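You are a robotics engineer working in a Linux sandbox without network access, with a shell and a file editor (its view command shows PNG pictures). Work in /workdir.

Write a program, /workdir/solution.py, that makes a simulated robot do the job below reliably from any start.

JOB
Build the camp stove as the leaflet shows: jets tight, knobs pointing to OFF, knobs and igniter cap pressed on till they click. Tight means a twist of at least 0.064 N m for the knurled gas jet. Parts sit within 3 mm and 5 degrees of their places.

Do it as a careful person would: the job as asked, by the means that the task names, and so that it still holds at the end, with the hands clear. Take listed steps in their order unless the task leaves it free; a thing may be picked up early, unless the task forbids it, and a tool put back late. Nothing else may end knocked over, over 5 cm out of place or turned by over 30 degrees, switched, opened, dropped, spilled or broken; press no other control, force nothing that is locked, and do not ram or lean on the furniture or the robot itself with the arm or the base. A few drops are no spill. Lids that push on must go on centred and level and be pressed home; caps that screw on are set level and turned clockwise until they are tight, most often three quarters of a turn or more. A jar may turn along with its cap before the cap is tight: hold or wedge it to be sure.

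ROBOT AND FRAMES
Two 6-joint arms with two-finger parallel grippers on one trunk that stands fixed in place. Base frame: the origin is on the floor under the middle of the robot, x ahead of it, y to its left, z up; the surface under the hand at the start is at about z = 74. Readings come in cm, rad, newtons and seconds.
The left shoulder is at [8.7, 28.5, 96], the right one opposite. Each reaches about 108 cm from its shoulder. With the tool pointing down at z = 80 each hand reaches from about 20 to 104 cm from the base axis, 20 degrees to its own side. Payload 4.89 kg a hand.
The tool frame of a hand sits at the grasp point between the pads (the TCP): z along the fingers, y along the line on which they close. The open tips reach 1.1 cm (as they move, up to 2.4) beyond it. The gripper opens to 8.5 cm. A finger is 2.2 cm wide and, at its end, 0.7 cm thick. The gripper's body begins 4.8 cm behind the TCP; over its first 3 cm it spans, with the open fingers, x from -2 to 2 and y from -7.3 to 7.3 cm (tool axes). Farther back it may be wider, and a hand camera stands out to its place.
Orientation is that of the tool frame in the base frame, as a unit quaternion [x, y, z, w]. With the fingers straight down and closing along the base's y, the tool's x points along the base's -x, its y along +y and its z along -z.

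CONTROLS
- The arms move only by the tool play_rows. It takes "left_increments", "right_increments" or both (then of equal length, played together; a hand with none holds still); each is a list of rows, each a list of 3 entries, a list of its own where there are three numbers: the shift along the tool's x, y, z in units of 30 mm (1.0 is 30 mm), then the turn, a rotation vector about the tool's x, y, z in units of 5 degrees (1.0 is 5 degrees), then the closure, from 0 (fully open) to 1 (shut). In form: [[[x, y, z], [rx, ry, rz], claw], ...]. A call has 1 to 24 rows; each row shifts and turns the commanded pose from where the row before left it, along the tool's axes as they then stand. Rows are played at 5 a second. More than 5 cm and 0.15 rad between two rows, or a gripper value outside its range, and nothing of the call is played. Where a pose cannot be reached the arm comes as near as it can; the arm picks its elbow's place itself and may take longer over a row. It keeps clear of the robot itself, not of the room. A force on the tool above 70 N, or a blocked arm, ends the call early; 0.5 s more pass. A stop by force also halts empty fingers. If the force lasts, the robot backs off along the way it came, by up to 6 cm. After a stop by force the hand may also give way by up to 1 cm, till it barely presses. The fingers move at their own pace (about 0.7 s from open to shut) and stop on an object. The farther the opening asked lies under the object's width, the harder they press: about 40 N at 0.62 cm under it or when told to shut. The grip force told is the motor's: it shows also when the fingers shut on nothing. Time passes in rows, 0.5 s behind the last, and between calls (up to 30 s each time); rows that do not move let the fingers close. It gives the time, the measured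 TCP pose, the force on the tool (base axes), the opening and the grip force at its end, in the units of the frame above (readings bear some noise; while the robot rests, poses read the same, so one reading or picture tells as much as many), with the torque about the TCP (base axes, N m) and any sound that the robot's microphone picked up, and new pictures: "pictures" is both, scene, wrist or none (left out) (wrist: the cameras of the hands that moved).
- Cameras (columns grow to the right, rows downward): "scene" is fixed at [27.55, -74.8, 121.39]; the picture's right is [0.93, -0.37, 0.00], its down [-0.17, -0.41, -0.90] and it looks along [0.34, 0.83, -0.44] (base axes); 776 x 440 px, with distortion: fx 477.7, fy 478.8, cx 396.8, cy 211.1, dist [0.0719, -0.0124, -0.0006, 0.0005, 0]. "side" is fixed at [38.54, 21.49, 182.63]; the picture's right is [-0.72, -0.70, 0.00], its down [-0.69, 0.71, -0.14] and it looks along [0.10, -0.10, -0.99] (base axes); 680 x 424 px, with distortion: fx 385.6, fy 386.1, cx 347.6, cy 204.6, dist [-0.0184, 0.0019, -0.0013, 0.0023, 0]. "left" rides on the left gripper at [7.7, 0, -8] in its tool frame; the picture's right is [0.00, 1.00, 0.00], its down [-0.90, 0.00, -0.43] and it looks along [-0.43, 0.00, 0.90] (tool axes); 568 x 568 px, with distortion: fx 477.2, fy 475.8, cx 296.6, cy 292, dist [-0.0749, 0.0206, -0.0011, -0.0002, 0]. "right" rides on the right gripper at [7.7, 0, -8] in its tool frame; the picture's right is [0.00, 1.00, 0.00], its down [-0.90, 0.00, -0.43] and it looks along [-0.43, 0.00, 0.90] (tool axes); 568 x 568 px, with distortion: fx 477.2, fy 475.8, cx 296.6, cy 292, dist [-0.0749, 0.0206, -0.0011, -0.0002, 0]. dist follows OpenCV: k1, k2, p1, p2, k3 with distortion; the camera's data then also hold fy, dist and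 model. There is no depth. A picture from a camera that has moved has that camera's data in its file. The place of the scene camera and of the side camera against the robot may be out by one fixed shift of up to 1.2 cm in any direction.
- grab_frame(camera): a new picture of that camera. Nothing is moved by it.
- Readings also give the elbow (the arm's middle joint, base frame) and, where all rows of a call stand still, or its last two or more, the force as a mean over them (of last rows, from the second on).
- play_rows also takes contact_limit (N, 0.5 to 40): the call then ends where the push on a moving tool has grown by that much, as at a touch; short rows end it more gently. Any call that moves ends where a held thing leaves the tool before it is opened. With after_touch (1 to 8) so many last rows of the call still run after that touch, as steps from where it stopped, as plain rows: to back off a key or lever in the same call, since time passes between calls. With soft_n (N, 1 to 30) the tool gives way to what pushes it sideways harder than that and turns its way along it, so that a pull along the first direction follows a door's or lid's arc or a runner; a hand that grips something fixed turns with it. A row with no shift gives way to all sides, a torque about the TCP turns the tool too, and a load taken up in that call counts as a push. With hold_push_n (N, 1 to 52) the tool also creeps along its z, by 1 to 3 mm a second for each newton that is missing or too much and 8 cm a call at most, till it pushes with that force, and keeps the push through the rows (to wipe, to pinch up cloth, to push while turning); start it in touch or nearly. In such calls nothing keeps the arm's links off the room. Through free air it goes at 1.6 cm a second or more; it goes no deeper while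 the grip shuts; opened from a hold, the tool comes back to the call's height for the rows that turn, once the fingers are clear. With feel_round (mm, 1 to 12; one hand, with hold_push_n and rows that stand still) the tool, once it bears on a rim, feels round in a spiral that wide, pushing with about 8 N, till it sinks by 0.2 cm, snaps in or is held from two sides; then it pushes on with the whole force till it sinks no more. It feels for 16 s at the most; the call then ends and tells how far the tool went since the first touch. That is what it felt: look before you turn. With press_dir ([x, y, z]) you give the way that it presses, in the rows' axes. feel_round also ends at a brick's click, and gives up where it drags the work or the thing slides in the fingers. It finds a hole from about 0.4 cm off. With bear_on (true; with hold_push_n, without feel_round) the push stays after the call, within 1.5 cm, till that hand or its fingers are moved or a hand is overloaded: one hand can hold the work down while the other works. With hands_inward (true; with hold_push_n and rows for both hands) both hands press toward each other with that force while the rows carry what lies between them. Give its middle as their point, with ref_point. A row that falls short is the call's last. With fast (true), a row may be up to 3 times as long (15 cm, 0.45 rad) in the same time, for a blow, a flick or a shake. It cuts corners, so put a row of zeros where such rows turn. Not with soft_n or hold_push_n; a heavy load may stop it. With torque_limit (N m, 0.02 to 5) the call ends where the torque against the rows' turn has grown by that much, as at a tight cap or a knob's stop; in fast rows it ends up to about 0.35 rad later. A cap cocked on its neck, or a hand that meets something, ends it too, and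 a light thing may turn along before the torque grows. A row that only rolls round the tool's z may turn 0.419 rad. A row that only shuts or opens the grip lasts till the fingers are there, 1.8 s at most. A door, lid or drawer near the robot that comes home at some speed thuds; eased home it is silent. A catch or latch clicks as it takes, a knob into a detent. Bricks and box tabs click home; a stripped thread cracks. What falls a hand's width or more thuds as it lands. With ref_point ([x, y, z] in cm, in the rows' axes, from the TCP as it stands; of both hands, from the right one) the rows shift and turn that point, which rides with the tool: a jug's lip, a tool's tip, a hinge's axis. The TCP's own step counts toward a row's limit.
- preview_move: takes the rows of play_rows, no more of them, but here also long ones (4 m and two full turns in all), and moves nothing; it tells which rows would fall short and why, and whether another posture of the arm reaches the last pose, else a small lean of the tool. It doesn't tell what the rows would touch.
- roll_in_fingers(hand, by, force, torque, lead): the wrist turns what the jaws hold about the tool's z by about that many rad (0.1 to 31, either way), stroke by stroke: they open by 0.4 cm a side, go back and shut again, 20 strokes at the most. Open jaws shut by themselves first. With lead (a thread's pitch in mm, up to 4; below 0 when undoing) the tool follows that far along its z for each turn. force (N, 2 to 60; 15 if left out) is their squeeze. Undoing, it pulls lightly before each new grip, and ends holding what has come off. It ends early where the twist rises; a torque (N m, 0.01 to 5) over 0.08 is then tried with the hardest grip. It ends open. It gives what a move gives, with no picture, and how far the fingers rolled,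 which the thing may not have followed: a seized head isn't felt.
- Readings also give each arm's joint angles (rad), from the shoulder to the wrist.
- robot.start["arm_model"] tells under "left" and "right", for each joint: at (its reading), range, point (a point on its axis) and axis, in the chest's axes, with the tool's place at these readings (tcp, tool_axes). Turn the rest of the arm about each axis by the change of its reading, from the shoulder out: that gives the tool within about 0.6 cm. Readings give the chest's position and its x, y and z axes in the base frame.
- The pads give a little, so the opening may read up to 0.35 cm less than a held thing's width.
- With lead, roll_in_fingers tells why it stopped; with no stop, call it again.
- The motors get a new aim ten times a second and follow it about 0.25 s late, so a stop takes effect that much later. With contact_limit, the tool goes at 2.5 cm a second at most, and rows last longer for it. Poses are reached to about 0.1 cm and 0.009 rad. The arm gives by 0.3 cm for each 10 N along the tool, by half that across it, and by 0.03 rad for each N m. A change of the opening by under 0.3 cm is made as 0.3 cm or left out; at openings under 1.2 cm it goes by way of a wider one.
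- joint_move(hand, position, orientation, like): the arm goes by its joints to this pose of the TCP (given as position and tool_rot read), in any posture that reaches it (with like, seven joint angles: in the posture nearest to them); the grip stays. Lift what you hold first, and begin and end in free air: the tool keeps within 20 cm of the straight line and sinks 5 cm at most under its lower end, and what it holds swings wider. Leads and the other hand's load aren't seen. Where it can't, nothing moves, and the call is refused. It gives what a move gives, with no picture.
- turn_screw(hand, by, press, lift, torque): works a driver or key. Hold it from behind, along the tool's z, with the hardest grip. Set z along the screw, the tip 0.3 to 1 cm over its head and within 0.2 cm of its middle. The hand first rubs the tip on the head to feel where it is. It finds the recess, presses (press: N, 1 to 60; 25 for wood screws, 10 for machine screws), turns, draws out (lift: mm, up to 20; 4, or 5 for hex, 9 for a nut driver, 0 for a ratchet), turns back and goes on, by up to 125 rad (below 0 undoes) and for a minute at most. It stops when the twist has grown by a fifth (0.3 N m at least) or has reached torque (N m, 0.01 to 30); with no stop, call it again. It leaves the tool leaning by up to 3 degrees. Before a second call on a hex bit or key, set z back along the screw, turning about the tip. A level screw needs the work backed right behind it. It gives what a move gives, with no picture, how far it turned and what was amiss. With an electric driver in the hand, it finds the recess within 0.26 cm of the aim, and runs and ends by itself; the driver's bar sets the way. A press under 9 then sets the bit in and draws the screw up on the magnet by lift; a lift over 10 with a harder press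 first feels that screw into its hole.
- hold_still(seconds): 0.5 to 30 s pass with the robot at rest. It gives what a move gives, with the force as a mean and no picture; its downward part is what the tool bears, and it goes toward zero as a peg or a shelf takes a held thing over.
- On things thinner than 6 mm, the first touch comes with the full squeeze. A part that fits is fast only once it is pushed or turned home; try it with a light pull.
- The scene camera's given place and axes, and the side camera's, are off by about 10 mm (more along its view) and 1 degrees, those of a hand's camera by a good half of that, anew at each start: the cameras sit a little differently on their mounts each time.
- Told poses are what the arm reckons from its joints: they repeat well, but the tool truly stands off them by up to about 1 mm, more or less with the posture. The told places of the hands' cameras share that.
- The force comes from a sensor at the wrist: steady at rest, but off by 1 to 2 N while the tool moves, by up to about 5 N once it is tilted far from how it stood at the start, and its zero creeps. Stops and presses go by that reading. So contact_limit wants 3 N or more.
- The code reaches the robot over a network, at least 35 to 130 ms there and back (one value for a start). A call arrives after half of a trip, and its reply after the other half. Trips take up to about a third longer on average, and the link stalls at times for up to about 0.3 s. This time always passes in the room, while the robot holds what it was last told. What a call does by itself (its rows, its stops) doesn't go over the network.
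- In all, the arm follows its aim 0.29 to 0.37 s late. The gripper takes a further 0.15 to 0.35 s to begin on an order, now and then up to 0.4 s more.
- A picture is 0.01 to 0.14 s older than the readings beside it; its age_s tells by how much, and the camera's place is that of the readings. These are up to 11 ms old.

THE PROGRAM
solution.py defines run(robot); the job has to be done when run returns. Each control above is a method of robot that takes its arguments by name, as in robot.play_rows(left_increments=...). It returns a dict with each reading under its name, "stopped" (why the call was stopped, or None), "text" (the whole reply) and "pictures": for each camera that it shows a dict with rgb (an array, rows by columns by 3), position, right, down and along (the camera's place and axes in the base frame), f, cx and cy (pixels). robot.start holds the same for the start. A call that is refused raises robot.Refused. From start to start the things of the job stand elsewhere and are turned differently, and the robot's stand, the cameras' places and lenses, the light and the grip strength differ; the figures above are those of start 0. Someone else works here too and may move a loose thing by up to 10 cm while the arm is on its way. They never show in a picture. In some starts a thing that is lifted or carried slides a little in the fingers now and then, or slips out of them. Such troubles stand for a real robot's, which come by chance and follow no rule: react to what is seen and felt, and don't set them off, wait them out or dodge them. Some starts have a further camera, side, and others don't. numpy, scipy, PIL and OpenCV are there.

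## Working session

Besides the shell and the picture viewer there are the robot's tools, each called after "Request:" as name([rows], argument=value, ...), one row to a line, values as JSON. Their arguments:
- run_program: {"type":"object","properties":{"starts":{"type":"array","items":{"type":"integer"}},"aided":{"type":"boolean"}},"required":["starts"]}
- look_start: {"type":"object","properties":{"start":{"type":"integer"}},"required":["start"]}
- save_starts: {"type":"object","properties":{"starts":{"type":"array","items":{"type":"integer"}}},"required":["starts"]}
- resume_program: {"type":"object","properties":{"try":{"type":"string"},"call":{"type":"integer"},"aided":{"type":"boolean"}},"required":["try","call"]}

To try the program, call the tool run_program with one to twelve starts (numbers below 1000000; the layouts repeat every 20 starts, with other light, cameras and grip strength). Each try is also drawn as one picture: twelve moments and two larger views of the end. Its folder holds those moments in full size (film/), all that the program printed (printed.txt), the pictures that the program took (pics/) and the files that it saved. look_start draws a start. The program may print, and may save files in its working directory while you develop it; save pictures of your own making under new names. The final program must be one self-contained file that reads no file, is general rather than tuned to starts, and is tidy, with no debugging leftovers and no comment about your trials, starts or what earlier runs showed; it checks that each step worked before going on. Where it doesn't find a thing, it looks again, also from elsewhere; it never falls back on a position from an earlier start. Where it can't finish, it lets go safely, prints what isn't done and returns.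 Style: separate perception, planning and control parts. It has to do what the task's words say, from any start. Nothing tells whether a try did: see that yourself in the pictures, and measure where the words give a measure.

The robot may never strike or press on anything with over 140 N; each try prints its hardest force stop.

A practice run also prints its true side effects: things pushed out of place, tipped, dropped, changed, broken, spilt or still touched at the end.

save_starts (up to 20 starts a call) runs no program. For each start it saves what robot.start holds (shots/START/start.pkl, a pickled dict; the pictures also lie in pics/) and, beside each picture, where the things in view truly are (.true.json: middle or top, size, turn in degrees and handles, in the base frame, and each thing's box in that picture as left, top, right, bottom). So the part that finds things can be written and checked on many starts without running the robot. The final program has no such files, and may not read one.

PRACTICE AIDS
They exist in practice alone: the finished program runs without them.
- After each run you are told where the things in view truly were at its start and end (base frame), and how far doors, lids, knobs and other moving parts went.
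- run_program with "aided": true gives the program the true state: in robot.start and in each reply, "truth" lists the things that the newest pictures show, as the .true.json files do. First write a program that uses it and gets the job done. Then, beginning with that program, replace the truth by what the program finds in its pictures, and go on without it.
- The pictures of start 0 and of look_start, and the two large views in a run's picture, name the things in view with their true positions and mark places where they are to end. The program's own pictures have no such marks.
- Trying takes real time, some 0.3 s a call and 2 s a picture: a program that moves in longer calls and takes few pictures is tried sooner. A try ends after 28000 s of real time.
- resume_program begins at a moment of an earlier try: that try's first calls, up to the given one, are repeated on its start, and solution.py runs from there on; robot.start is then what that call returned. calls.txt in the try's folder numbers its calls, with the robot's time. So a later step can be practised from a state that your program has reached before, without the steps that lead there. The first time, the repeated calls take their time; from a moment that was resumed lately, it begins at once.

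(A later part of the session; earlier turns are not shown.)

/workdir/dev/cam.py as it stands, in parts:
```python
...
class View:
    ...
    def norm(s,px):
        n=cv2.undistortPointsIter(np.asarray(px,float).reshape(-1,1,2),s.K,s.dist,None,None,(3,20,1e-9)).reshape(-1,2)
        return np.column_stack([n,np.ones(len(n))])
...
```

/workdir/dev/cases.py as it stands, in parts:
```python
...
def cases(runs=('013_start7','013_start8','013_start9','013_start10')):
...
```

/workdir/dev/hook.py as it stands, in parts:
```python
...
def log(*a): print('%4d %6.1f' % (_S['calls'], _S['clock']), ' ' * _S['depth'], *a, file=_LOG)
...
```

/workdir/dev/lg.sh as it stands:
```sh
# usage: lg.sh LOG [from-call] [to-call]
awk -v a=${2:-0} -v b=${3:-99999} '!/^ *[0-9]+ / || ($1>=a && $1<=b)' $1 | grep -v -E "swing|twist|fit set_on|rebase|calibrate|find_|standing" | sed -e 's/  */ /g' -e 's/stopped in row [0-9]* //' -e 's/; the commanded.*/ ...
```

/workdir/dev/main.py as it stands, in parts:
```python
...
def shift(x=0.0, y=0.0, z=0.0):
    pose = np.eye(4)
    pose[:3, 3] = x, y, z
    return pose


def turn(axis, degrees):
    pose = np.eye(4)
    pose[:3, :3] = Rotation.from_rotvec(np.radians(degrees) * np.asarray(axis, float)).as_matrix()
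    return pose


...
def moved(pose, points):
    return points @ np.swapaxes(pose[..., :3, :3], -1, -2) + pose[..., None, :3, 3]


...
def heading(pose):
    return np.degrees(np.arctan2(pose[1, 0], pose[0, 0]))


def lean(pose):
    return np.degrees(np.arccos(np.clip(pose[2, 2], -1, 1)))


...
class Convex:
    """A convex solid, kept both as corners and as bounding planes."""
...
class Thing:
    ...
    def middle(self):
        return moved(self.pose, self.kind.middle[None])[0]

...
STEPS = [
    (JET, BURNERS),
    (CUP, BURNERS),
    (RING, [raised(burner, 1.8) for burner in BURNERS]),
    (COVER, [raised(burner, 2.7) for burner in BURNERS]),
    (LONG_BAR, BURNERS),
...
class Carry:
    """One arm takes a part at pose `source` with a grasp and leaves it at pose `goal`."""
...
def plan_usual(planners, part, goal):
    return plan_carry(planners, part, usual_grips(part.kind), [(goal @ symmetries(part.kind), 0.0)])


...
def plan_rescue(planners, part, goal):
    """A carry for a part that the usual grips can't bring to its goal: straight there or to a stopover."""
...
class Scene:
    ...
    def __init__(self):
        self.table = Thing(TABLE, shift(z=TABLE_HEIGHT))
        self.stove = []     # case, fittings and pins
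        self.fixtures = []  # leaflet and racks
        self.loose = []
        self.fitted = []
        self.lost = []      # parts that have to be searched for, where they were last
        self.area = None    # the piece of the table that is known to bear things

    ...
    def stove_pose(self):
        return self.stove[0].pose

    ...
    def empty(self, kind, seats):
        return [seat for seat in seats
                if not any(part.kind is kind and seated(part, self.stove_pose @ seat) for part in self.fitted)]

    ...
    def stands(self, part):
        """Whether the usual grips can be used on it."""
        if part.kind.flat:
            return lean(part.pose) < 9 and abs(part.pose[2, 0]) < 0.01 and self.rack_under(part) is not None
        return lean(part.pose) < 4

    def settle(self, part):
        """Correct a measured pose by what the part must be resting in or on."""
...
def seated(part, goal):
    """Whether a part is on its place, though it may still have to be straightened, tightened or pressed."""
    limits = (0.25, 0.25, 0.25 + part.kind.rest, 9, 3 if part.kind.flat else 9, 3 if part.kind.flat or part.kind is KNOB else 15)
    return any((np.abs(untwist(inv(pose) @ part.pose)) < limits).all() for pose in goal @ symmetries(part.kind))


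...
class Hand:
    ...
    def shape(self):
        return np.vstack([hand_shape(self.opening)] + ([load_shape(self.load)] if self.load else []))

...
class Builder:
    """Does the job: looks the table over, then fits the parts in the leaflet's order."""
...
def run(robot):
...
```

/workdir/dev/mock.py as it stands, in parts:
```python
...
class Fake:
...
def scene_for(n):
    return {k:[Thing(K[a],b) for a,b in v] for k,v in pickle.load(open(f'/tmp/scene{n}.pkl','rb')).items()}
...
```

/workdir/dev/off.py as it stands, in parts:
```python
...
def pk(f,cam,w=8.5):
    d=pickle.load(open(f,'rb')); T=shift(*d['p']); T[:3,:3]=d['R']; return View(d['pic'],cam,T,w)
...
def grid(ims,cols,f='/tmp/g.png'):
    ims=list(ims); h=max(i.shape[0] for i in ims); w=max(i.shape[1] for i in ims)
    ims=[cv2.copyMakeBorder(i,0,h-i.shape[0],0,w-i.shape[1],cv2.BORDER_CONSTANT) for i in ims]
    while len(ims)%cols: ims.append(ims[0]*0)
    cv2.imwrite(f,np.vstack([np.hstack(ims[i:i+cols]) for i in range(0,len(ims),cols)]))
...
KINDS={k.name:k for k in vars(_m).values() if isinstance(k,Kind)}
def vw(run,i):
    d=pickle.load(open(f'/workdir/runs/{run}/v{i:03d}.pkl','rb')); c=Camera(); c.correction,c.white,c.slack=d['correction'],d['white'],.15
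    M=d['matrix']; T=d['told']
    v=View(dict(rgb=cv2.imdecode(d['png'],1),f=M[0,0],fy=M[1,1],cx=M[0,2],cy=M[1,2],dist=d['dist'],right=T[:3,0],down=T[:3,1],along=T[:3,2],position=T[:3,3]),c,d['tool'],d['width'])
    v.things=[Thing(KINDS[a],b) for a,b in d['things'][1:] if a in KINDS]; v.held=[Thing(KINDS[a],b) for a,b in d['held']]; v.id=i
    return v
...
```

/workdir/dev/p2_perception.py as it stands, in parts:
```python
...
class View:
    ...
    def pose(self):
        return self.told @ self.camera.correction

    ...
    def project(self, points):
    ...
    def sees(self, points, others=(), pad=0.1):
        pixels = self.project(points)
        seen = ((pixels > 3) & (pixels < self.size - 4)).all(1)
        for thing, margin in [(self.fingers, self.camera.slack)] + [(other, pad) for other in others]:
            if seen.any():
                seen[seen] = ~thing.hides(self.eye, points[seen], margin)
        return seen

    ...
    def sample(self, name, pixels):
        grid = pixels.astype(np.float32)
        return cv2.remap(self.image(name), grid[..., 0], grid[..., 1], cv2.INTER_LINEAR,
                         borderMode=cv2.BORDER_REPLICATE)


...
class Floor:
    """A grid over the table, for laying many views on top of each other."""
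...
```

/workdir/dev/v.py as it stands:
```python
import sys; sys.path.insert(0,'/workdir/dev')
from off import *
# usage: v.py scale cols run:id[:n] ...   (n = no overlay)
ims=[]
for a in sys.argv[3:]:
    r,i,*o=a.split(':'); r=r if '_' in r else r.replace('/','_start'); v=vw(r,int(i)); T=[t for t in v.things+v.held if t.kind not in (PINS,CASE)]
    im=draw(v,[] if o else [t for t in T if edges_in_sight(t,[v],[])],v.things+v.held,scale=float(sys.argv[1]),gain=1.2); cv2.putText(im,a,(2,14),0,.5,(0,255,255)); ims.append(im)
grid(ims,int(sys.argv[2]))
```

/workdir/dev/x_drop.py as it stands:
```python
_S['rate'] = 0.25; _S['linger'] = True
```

```bash
cd /workdir; f(){ sh dev/lg.sh runs/016_start$1/log.txt $2 $3 | grep -v -E "fit review|read_arrow" | cut -c1-150; echo; }; f 16 436 471; f 17 340 369; f 18 480 538; f 19 355 522
```

```text
437 fit locate rack v100-101 [ 0.01 -0.01 0 0 0 0.33] m0.69
437 fit locate bar v100-101 [-0.06 0 0 -0.1 0 0 ] m0.53
437 bring left usual from [ 75.99 21.16 81.72 0 176.24] to [74.1 -7.98 86.02 0 90.01] cost 2.4 
439 fit reach_round bar v102 [ 0.03 -0.03 0 -0.61 0 0 ] m0.79
443 STOP FAKE: the held thing left the tool
443 LOSE long pot bar [ 80.38 14.83 88.28 0.18 -18.06]
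443 SETBACK the part slipped out of the fingers ['set_on', 'travel', 'follow', 'play']
443 ===== long pot bar 1 try 1 real 1418
460 around [80.39 14.82 77. ] v103-107
460 ANYWHERE long pot bar v103-107 mid [77.66 16.63 75.29] z [-0.03 -1. 0.04] y [ 0.18 -0.05 -0.98] m0.60
471 around [77.66 16.63 75.29] v108-112
471 ANYWHERE long pot bar v108-112 mid [77.68 16.62 75.3 ] z [-0.02 -1. 0.01] y [ 0.17 -0.01 -0.98] m0.55
471 LOSE long pot bar [ 77.73 19.82 75.27 89.35 179.1 ]
471 SETBACK the long pot bar is out of reach ['build', 'fill', 'attempt', 'install']
471 ===== long pot bar 1 try 2 real 1492

341 fit reach_round bar v67 [-0.04 0.01 0 -0.33 0 0 ] m0.77
345 STOP FAKE: the held thing left the tool
345 TEXT ['heard: thud']
345 LOSE long pot bar [ 70.51 30.96 88.29 0.22 -35.02]
345 SETBACK the part slipped out of the fingers ['set_on', 'travel', 'follow', 'play']
345 ===== long pot bar 1 try 1 real 997
359 around [70.52 30.97 77. ] v68-72
359 ANYWHERE long pot bar v68-72 mid [71.42 33.14 75.31] z [-0.43 -0.83 -0.35] y [ 0.16 0.31 -0.94] m0.63
369 around [71.42 33.14 75.31] v73-77
369 ANYWHERE long pot bar v73-77 mid [71.39 33.14 75.33] z [-0.43 -0.83 -0.36] y [-0.17 -0.32 0.93] m0.58
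369 LOSE long pot bar [ 72.77 35.78 76.48 111.08 -27.47]
369 SETBACK the long pot bar is out of reach ['build', 'fill', 'attempt', 'install']
369 ===== long pot bar 1 try 2 real 1053

480 fit inspect cover v79 [ 0.03 -0.06] m0.44
481 ===== burner cover 1 try 0 real 1407
485 fit locate cover v80 [-0.01 -0.01] m0.79
485 bring right usual from [ 43.13 -35.52 76.9 0 165. ] to [ 59.24 -13.02 84.4 0 -165.1 ] cost 0.0 
487 fit reach_round cover v81 [-0.07 0.03] m0.54
491 STOP (right hand): the held thing left the tool
491 LOSE burner cover [ 59.24 -13.02 86.5 0.12 14.93]
491 SETBACK the part slipped out of the fingers ['set_on', 'travel', 'follow', 'play']
491 ===== burner cover 1 try 1 real 1430
504 around [ 59.24 -13.02 77. ] v82-86
504 ANYWHERE burner cover v82-86 mid [ 59.13 -12.9 82.6 ] z [-0.03 0.03 -1. ] y [-1. 0 0.03] m0.37
514 around [ 59.13 -12.9 82.6 ] v87-91
514 ANYWHERE burner cover v87-91 mid [ 59.13 -12.91 82.76] z [-0.01 0.01 -1. ] y [-1. 0 0.01] m0.42
514 bring left ODD w4.6 from [ 57.05 -12.9 82.33 69.5 177.74] to [42.14 3.51 76.66 80 60 ] cost 11.0 STOPOVER [ 42.74 4.55 74.59 30 -120 ]
519 SETBACK the fingers did not close on the burner cover ['attempt', 'install', 'bring', 'close_on']
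519 ===== burner cover 1 try 2 real 1565
533 around [ 57.15 -13.01 77. ] v92-96
533 bring left ODD w4.6 from [ 57.1 -12.98 82.33 69.5 177.74] to [42.14 3.51 76.66 80 60 ] cost 10.9 STOPOVER [ 42.74 4.55 74.59 30 -120 ]
538 SETBACK the fingers did not close on the burner cover ['attempt', 'install', 'bring', 'close_on']
538 ===== burner cover 1 try 3 real 1632

357 fit locate cover v56 [0 0.03] m0.66
357 bring right usual from [ 56.46 -23.25 76.9 0 180 ] to [ 74.8 1.89 84.4 0 -163.58] cost 0.0 
359 fit reach_round cover v57 [-0.1 0.01] m0.53
363 STOP FAKE: the held thing left the tool
363 LOSE burner cover [ 58.8 -20.08 79.9 0.12 2.06]
363 SETBACK the part slipped out of the fingers ['set_on', 'travel', 'follow', 'play']
363 ===== burner cover 1 try 1 real 1019
377 around [ 58.8 -20.08 77. ] v58-62
377 ANYWHERE burner cover v58-62 mid [ 57.09 -26.21 74.58] z [-0.01 -0.05 1. ] y [0.01 1. 0.05] m0.60
388 around [ 57.09 -26.21 74.58] v63-67
388 ANYWHERE burner cover v63-67 mid [ 57.02 -26.21 74.64] z [-0.02 0.01 1. ] y [ 0.01 1. -0.01] m0.52
391 fit locate cover v68 [ 0 -0.05] m0.61
391 bring right usual from [ 57.02 -26.26 76.9 0 164.26] to [ 74.83 1.93 84.4 0 -148.62] cost 0.1 
393 fit reach_round cover v69 [-0.08 0.05] m0.48
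397 STOP FAKE: the held thing left the tool
397 TEXT ['heard: thud']
397 LOSE burner cover [ 59.23 -22.77 86.45 0.27 -9.76]
397 SETBACK the part slipped out of the fingers ['set_on', 'travel', 'follow', 'play']
397 ===== burner cover 1 try 2 real 1134
411 around [ 59.24 -22.76 77. ] v70-74
411 ANYWHERE burner cover v70-74 mid [ 53.15 -38.93 74.63] z [0 0.02 -1. ] y [0 1. 0.02] m0.60
421 around [ 53.15 -38.93 74.63] v75-79
421 ANYWHERE burner cover v75-79 mid [ 53.09 -38.94 74.72] z [ 0.01 0 -1. ] y [0 1. 0.] m0.46
421 bring right ODD w4.6 from [ 53.73 -39.58 76.32 50 135. ] to [ 69.64 -33.79 77.22 40 -150 ] cost 4.4 STOPOVER [ 70.35 -33.38 76.3 90 30 ]
426 PUT_BY [ 70.35 -33.38 76.3 90 30 ]
427 STOP (right hand): the held thing left the tool
427 LOSE burner cover [ 67.72 -34.51 81.02 104. -160.19]
427 SETBACK the part slipped out of the fingers ['put_by', 'travel', 'follow', 'play']
427 ===== burner cover 1 try 3 real 1257
440 around [ 68.41 -34.28 77. ] v80-84
440 ANYWHERE burner cover v80-84 mid [ 69.57 -35.47 74.63] z [ 0.01 0.02 -1. ] y [-0.71 0.71 0.01] m0.62
450 around [ 69.57 -35.47 74.63] v85-89
450 ANYWHERE burner cover v85-89 mid [ 69.54 -35.51 74.72] z [ 0.01 0 -1. ] y [-0.71 0.71 0 ] m0.48
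450 bring right ODD w4.6 from [ 69.3 -36.39 76.32 50 75.04] to [ 57.64 0.21 77.22 40 -150 ] cost 4.5 STOPOVER [58.35 0.62 76.3 90 30 ]
455 PUT_BY [58.35 0.62 76.3 90 30 ]
459 touch left 0.63 h -2.50 f [ 1.5 -0.7 0.6]
462 ===== burner cover 1 try 4 real 1394
477 around [59.13 1.16 77. ] v90-94
477 ANYWHERE burner cover v90-94 mid [59.13 1.26 76.26] z [ 0.87 0.5 -0.02] y [-0.5 0.87 0 ] m0.53
489 around [59.13 1.26 76.26] v95-99
489 ANYWHERE burner cover v95-99 mid [59.08 1.29 76.34] z [ 0.87 0.49 0 ] y [-0.49 0.87 0 ] m0.49
489 bring left ODD w4.6 from [60.36 2.37 77.48 24.73 24.16] to [ 62.39 42.05 76.4 70 -60 ] cost 7.6 STOPOVER [ 63. 41. 74. 0 120.]
494 STOP FAKE: the held thing left the tool
494 LOSE burner cover [ 58.41 0.98 78.73 89.95 120.02]
494 SETBACK the part slipped out of the fingers ['bring', 'lift', 'feel', 'play']
494 ===== burner cover 1 try 5 real 1536
509 around [59.06 1.36 77. ] v100-104
509 ANYWHERE burner cover v100-104 mid [61.98 -3.87 76.18] z [0.87 0.49 0 ] y [-0.49 0.87 0 ] m0.51
522 around [61.98 -3.87 76.18] v105-109
522 ANYWHERE burner cover v105-109 mid [61.92 -3.89 76.18] z [ 0.88 0.47 0 ] y [-0.47 0.88 0 ] m0.44
522 LOSE burner cover [ 61.26 -4.24 76.3 90 -62.14]
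522 SETBACK the burner cover is out of reach ['build', 'fill', 'attempt', 'install']
522 ===== burner cover 1 try 6 real 1644
```

```bash
cd /workdir; python dev/v.py 0.6 4 016/16:108:n 016/17:73:n 016/18:88:n 016/19:105:n 016/16:110:n 016/17:75:n 016/18:90:n 016/19:108:n
```

```text
(no output)
```

View /tmp/g.png

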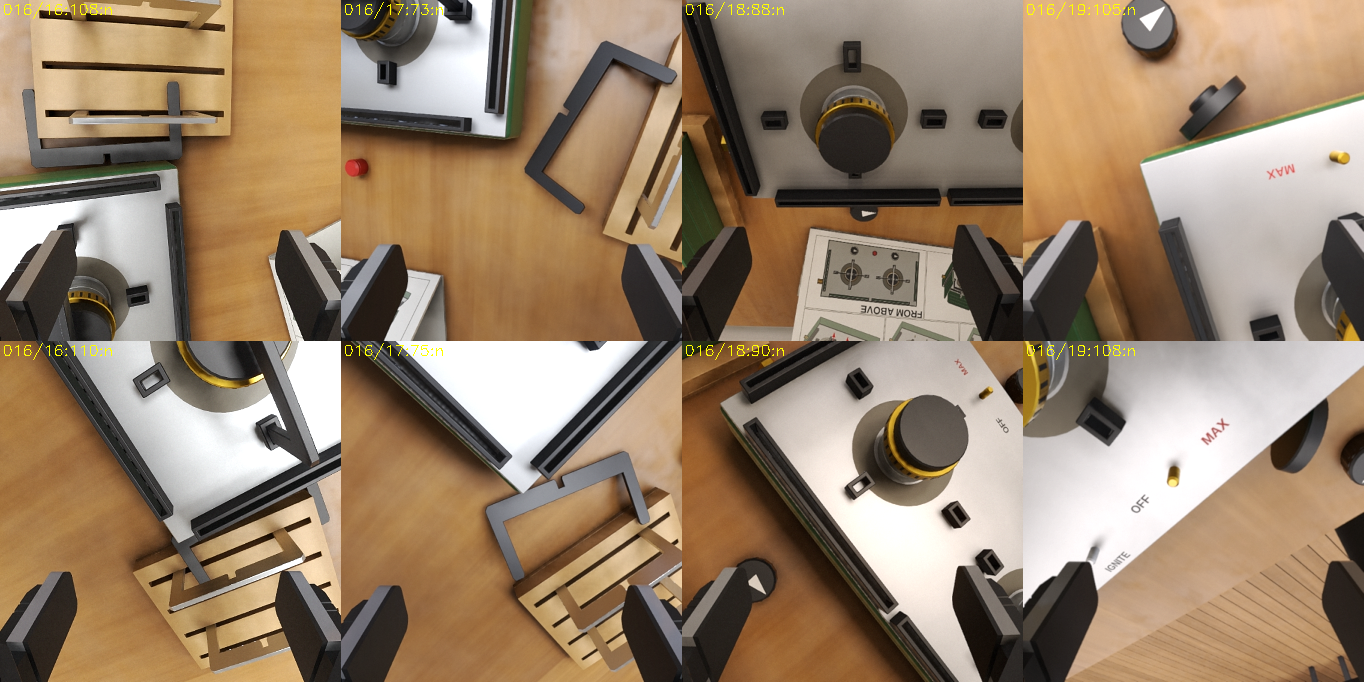

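```bash
cd /workdir
cat dev/cases.py; cat /tmp/t7.py; ls /tmp/r*.pkl; grep CASE runs/013_start7/log.txt | head -3 | cut -c1-200
```

```text
from off import *
import re
def cases(runs=('013_start7','013_start8','013_start9','013_start10')):
    out=[]
    for r in runs:
        for l in open(f'/workdir/runs/{r}/log.txt'):
            if 'CASE' in l:
                k,ids,at=eval(l.split('CASE')[1])
                if ids: out.append((r,KINDS[k],ids,np.array(at)))
    return out
import sys; sys.path.insert(0,'/workdir/dev')
from cases import *
C=cases(); sel=[int(a) for a in sys.argv[2:]] or range(len(C)); out=sys.argv[1]
import os
R=pickle.load(open('/tmp/known.pkl','rb')) if os.path.exists('/tmp/known.pkl') else {}
def context(i):
    r,kind,ids,at=C[i]; V=[vw(r,j) for j in ids]
    others=V[0].things+[Thing(C[j][1],p) for j,(p,m) in R.items() if j<i and C[j][0]==r and m>.4]
    likely=[]
    if kind.flat:
        for rack in [t for t in others if t.kind in RACKS and kind in RACKS[t.kind]]:
            rack.pose=fit(rack,V,(1,1,0,0,0,3),others)[0]
            for t in others:
                if t.kind.flat and rack.distance(t.pose[None,:3,3]+.3*Z)[0]<0: t.pose=fit(t,V,(.6,.05,0,5,0,0),others)[0]
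            likely+=[rack.pose@s for s in SLOTS]
    S=[t for t in others if t.kind is CASE][0].pose
    likely+=[S@s for s in dict(STEPS)[kind]]
    return V,others,likely
if __name__=='__main__':
  for i in sel:
    r,kind,ids,at=C[i]; t=time.time(); V,others,likely=context(i)
    p,m=find_anywhere(kind,V,np.r_[at[:2],74],likely,others); R[i]=(p.pose,m)
    print(i,kind.name.split()[-1],'%.2f'%m,p.middle.round(1),'%.0f'%lean(p.pose),'%.0fs'%(time.time()-t),flush=True)
    pickle.dump({j:R[j] for j in sel if j in R},open(out,'wb'))
/tmp/r0.pkl
/tmp/r1.pkl
  71  153.2  CASE ('gas jet', [21, 22, 23, 24, 25], [60.6, 10.5, 83.8])
  89  185.3  CASE ('gas jet', [26, 27, 28, 29, 30], [46.4, -25.1, 83.8])
 115  235.9  CASE ('burner cup', [33, 34, 35, 36, 37], [53.2, -32.3, 80.2])
```

```bash
cd /workdir/dev; cat > plancases.py <<'EOF'
"""Drop cases as (name, scene things, part pose) for testing rescue plans offline -> /workdir/dev/plancases.pkl"""
from cases import *
import os,mock
F='/workdir/dev/plancases.pkl'
def make():
    out=[]; C=cases(); R={}
    for f in ('/tmp/r0.pkl','/tmp/r1.pkl'): R.update(pickle.load(open(f,'rb')))
    for i,(r,kind,ids,at) in enumerate(C):
        if i in R and R[i][1]>.4:
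            n=int(r.split('start')[1]); sc=mock.scene_for(n); v=vw(r,ids[0]); S=sc['stove'][0].pose
            order=[k for k,_ in STEPS]; j=order.index(kind)
            seen=[t for t in v.things if t.kind in order]
            loose=[p for p in sc['loose'] if any(t.kind is p.kind and norm(t.middle-p.middle)<2 for t in seen)]
            fitted=[t for t in seen if t.pose[2,3]>78.5]
            out.append(('%d:%d'%(n,i),n,dict(stove=sc['stove'],fixtures=sc['fixtures'],loose=loose,fitted=fitted),Thing(kind,R[i][0])))
    return [(a,n,{k:[(t.kind.name,t.pose) for t in v] for k,v in s.items()},(p.kind.name,p.pose)) for a,n,s,p in out]
def add(run,call):
    L=pickle.load(open(F,'rb')); d=pickle.load(open(f'/workdir/runs/{run}/state_{call}.pkl','rb')); sc=dict(d['scene']); lost=sc.pop('lost')
    L.append(('%s@%d'%(run,call),int(run.split('start')[1]),sc,lost[0])); pickle.dump(L,open(F,'wb'))
def load(case):
    name,n,sc,(k,p)=case; B=Builder(mock.Fake(n%20)); S=B.scene
    vars(S).update({a:[Thing(KINDS[x],y) for x,y in b] for a,b in sc.items()})
    part=Thing(KINDS[k],p); S.settle(part)
    pts=np.vstack([moved(t.pose,t.kind.corners) for t in S.stove+S.racks]); x0=pts[:,0].min()
    S.area=Convex([(x,y,74+z) for x in (x0-13,pts[:,0].max()) for y in (pts[:,1].min()-4,pts[:,1].max()+4) for z in (-9,9)])
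    S.loose.append(part); goal=S.stove_pose@(S.empty(part.kind,dict(STEPS)[part.kind]) or dict(STEPS)[part.kind])[0]
    return B,part,goal
def all_cases(): return pickle.load(open(F,'rb'))
def describe(part): return '%s mid %s lean %.0f ny %.2f'%(part.kind.name.split()[-1],part.middle.round(1),lean(part.pose),abs(part.pose[2,1]))
if __name__=='__main__':
    if sys.argv[1]=='make': pickle.dump(make(),open(F,'wb'))
    elif sys.argv[1]=='add': add(sys.argv[2],int(sys.argv[3]))
    else:
        L=all_cases(); a=sys.argv[1]; sel=range(len(L))[int(a[1])::2] if a[0]=='h' else map(int,sys.argv[1:])
        for i in sel:
            B,part,goal=load(L[i]); t=time.time()
            c=plan_usual(B.planners,part,goal) if B.scene.stands(part) else Carry(np.inf)
            if c.side: continue
            c=plan_rescue(B.planners,part,goal)
            print(i,L[i][0],describe(part),'|',c.side and '%s w%.1f c%.1f %s'%(c.side,c.grips.width,c.cost,'direct' if seated(Thing(part.kind,c.goal),goal) else 'lean %.0f ny %.1f z %.1f'%(lean(c.goal),abs(c.goal[2,1]),Thing(part.kind,c.goal).middle[2])),'%.0fs'%(time.time()-t),flush=True)
EOF
export OMP_NUM_THREADS=1 OPENBLAS_NUM_THREADS=1; python plancases.py make; python plancases.py add 016_start16 471; python plancases.py add 016_start17 369; python plancases.py add 016_start19 522; (python plancases.py h0 > /tmp/a.txt 2>&1 &) ; python plancases.py h1 > /tmp/b.txt 2>&1; sleep 20; sort -n /tmp/a.txt /tmp/b.txt
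```

```text
0 7:0 jet mid [56.8 14.1 79.5] lean 90 ny 0.02 | left w1.4 c5.7 lean 12 ny 0.0 z 74.8 5s
3 7:3 ring mid [ 45.7 -12.8  74.8] lean 180 ny 0.00 | right w5.2 c6.5 lean 60 ny 0.0 z 76.3 5s
5 7:5 bar mid [64.1 -8.  82. ] lean 0 ny 0.00 | left w0.4 c3.8 direct 1s
7 7:7 bar mid [64.1 -8.  82. ] lean 0 ny 0.00 | left w0.4 c1.7 direct 1s
8 7:8 cap mid [61.7 10.8 79.7] lean 90 ny 0.04 |  6s
11 7:11 shield mid [69.6 -8.7 84.3] lean 30 ny 0.50 | right w0.3 c3.3 direct 2s
12 7:12 shield mid [ 73.6 -31.8  79.2] lean 6 ny 0.11 |  1s
13 7:13 shield mid [ 73.9 -35.9  79.2] lean 6 ny 0.10 |  1s
14 7:14 shield mid [ 71.9 -26.5  79.8] lean 14 ny 0.25 | right w0.3 c2.1 direct 1s
21 8:21 bar mid [71.   9.3 82.7] lean 11 ny 0.09 | left w0.4 c1.7 direct 1s
22 8:22 bar mid [71.   9.  82.7] lean 9 ny 0.01 | left w0.4 c1.4 direct 1s
23 8:23 cap mid [58.4 11.1 74.9] lean 90 ny 0.02 | left w1.5 c4.1 lean 90 ny 0.0 z 74.9 5s
25 8:25 knob mid [ 58.4 -15.6  75.6] lean 90 ny 0.50 | right w3.2 c4.0 lean 21 ny 0.0 z 75.4 6s
26 8:26 shield mid [ 78.  -12.2  84.9] lean 0 ny 0.00 | right w0.3 c1.4 direct 1s
27 8:27 shield mid [80.2  8.  84.2] lean 7 ny 0.04 | left w0.3 c1.9 direct 2s
28 8:28 shield mid [70.4 19.9 78.1] lean 28 ny 0.47 | left w0.3 c5.7 direct 1s
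29 8:29 shield mid [ 73.4 -29.6  76.2] lean 90 ny 1.00 |  1s
34 9:34 cover mid [79.6 -5.4 80.2] lean 166 ny 0.06 | left w4.6 c7.0 lean 60 ny 0.0 z 76.0 5s
35 9:35 bar mid [81.7 33.4 76.2] lean 90 ny 1.00 | left w1.0 c3.1 lean 90 ny 1.0 z 74.2 0s
37 9:37 bar mid [82.2 -0.7 82. ] lean 7 ny 0.13 | left w0.4 c1.9 direct 1s
38 9:38 cap mid [ 76.8 -23.   74.9] lean 90 ny 0.00 | right w1.8 c4.9 lean 12 ny 0.0 z 74.9 4s
41 9:41 shield mid [ 86.1 -14.1  78.3] lean 76 ny 0.86 | left w0.3 c5.7 direct 0s
42 9:42 shield mid [95.2 15.7 75.7] lean 109 ny 0.95 |  0s
43 9:43 shield mid [82.5 -1.4 83.8] lean 22 ny 0.36 | left w0.3 c3.8 direct 1s
44 9:44 shield mid [ 87.9 -24.5  76.2] lean 90 ny 1.00 |  0s
46 10:46 jet mid [72.  -0.2 79.5] lean 90 ny 0.01 | right w1.4 c4.1 lean 90 ny 0.0 z 74.7 5s
49 10:49 cover mid [71.1  6.2 79.6] lean 180 ny 0.00 | left w4.6 c7.3 lean 60 ny 0.0 z 76.0 6s
50 10:50 bar mid [83.5 31.8 74.2] lean 90 ny 1.00 | left w1.0 c1.5 lean 90 ny 1.0 z 74.2 0s
51 10:51 bar mid [74.6 18.7 82.7] lean 8 ny 0.01 | left w0.4 c1.4 direct 0s
56 10:57 shield mid [ 83.7 -22.6  80.3] lean 23 ny 0.40 |  1s
57 10:58 shield mid [ 85.7 -18.   79.2] lean 6 ny 0.11 | right w0.3 c1.8 direct 1s
58 10:59 shield mid [ 79.7 -16.1  80.7] lean 12 ny 0.20 | right w0.3 c2.1 direct 1s
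59 016_start16@471 bar mid [77.7 16.6 75.3] lean 89 ny 0.98 |  0s
60 016_start17@369 bar mid [71.4 33.1 75.3] lean 111 ny 0.93 | left w1.0 c1.8 lean 90 ny 1.0 z 74.2 1s
61 016_start19@522 cover mid [61.9 -3.9 76.3] lean 90 ny 0.00 |  5s
```

```bash
cd /workdir/dev
cat > /tmp/t9.py <<'EOF'
import sys; sys.path.insert(0,'/workdir/dev')
from off import *
import mock
def find_table(views, level, others):
    floor = Floor(0.25, (24, 70), (-45, 45))
    points = floor.points(level)
    total, count = np.zeros((2,) + points.shape[:2])
    for view in views:
        seen = view.sees(points.reshape(-1, 3), others, 0.5).reshape(total.shape)
        light = np.log(view.sample('rgb', view.project(points)).mean(2) + 10)
        total += seen * np.clip(gaussian_filter1d(light, 2, axis=0, order=1), -0.05, 0.05)
        count += seen
    steps = total / np.maximum(count, 1)
    lines = list(itertools.product(np.arange(26, 66, 0.25), np.arange(-12, 12.1, 0.5)))
    ys = floor.grid[0, :, 1]
    scores = [steps[np.clip(((x - ys * np.tan(np.radians(yaw)) - 24) / floor.cell).round().astype(int), 0, len(steps) - 1), np.arange(len(ys))].mean() for x, yaw in lines]
    x, yaw = lines[np.argmax(scores)]
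    second=max(s for s,l in zip(scores,lines) if abs(l[0]-x)>5)
    return shift(x, 0, level) @ turn(Z, yaw), max(scores)/.05, second/.05, steps
ims=[]
for n in range(12):
    cams,S=pickle.load(open(f'/tmp/sv{n}.pkl','rb')); A=[pk(f'/workdir/runs/010_start{n}/sv_{h}{i}.pkl',cams[h]) for h in 'lr' for i in range(4)]
    sc=mock.scene_for(n); oth=sc['stove']+sc['fixtures']+sc['loose']; t=time.time()
    P,m,m2,st=find_table(A,74,oth); print(n,P[0,3],heading(P).round(1),'%.2f %.2f'%(m,m2),'nearest part %.1f'%min(t.pose[0,3] for t in sc['loose']),'stove %.1f'%sc['stove'][0].pose[0,3],round(time.time()-t,1))
    ims.append(cv2.cvtColor((st*2500+128).astype(np.uint8),cv2.COLOR_GRAY2BGR))
grid(ims,4)
EOF
python /tmp/t9.py
```

```text
0 36.0 0.0 0.68 0.29 nearest part 39.2 stove 56.3 0.6
1 46.0 0.0 0.98 0.29 nearest part 49.4 stove 67.7 0.6
2 55.25 -1.0 0.81 0.27 nearest part 62.5 stove 86.9 0.7
3 41.0 0.0 0.57 0.31 nearest part 42.8 stove 61.4 0.6
4 55.5 0.0 0.81 0.23 nearest part 60.1 stove 80.4 0.7
5 36.25 0.0 0.67 0.31 nearest part 41.6 stove 59.2 0.6
6 55.75 0.0 0.90 0.24 nearest part 60.5 stove 78.1 0.7
7 41.25 0.0 0.95 0.29 nearest part 45.7 stove 63.2 0.6
8 41.0 0.0 0.75 0.29 nearest part 47.3 stove 70.3 0.7
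9 56.0 0.0 0.79 0.28 nearest part 57.3 stove 81.1 0.7
10 50.75 0.0 1.00 0.27 nearest part 56.1 stove 72.9 0.7
11 45.75 0.0 1.00 0.27 nearest part 50.0 stove 67.3 0.7
```

```bash
cd /workdir; wc -l dev/p*.py dev/hook.py dev/x_drop.py
```

```text
   301 dev/p1_geometry.py
   581 dev/p2_perception.py
   465 dev/p3_planning.py
   712 dev/p4_control.py
    40 dev/plancases.py
   114 dev/hook.py
     1 dev/x_drop.py
  2214 total
```

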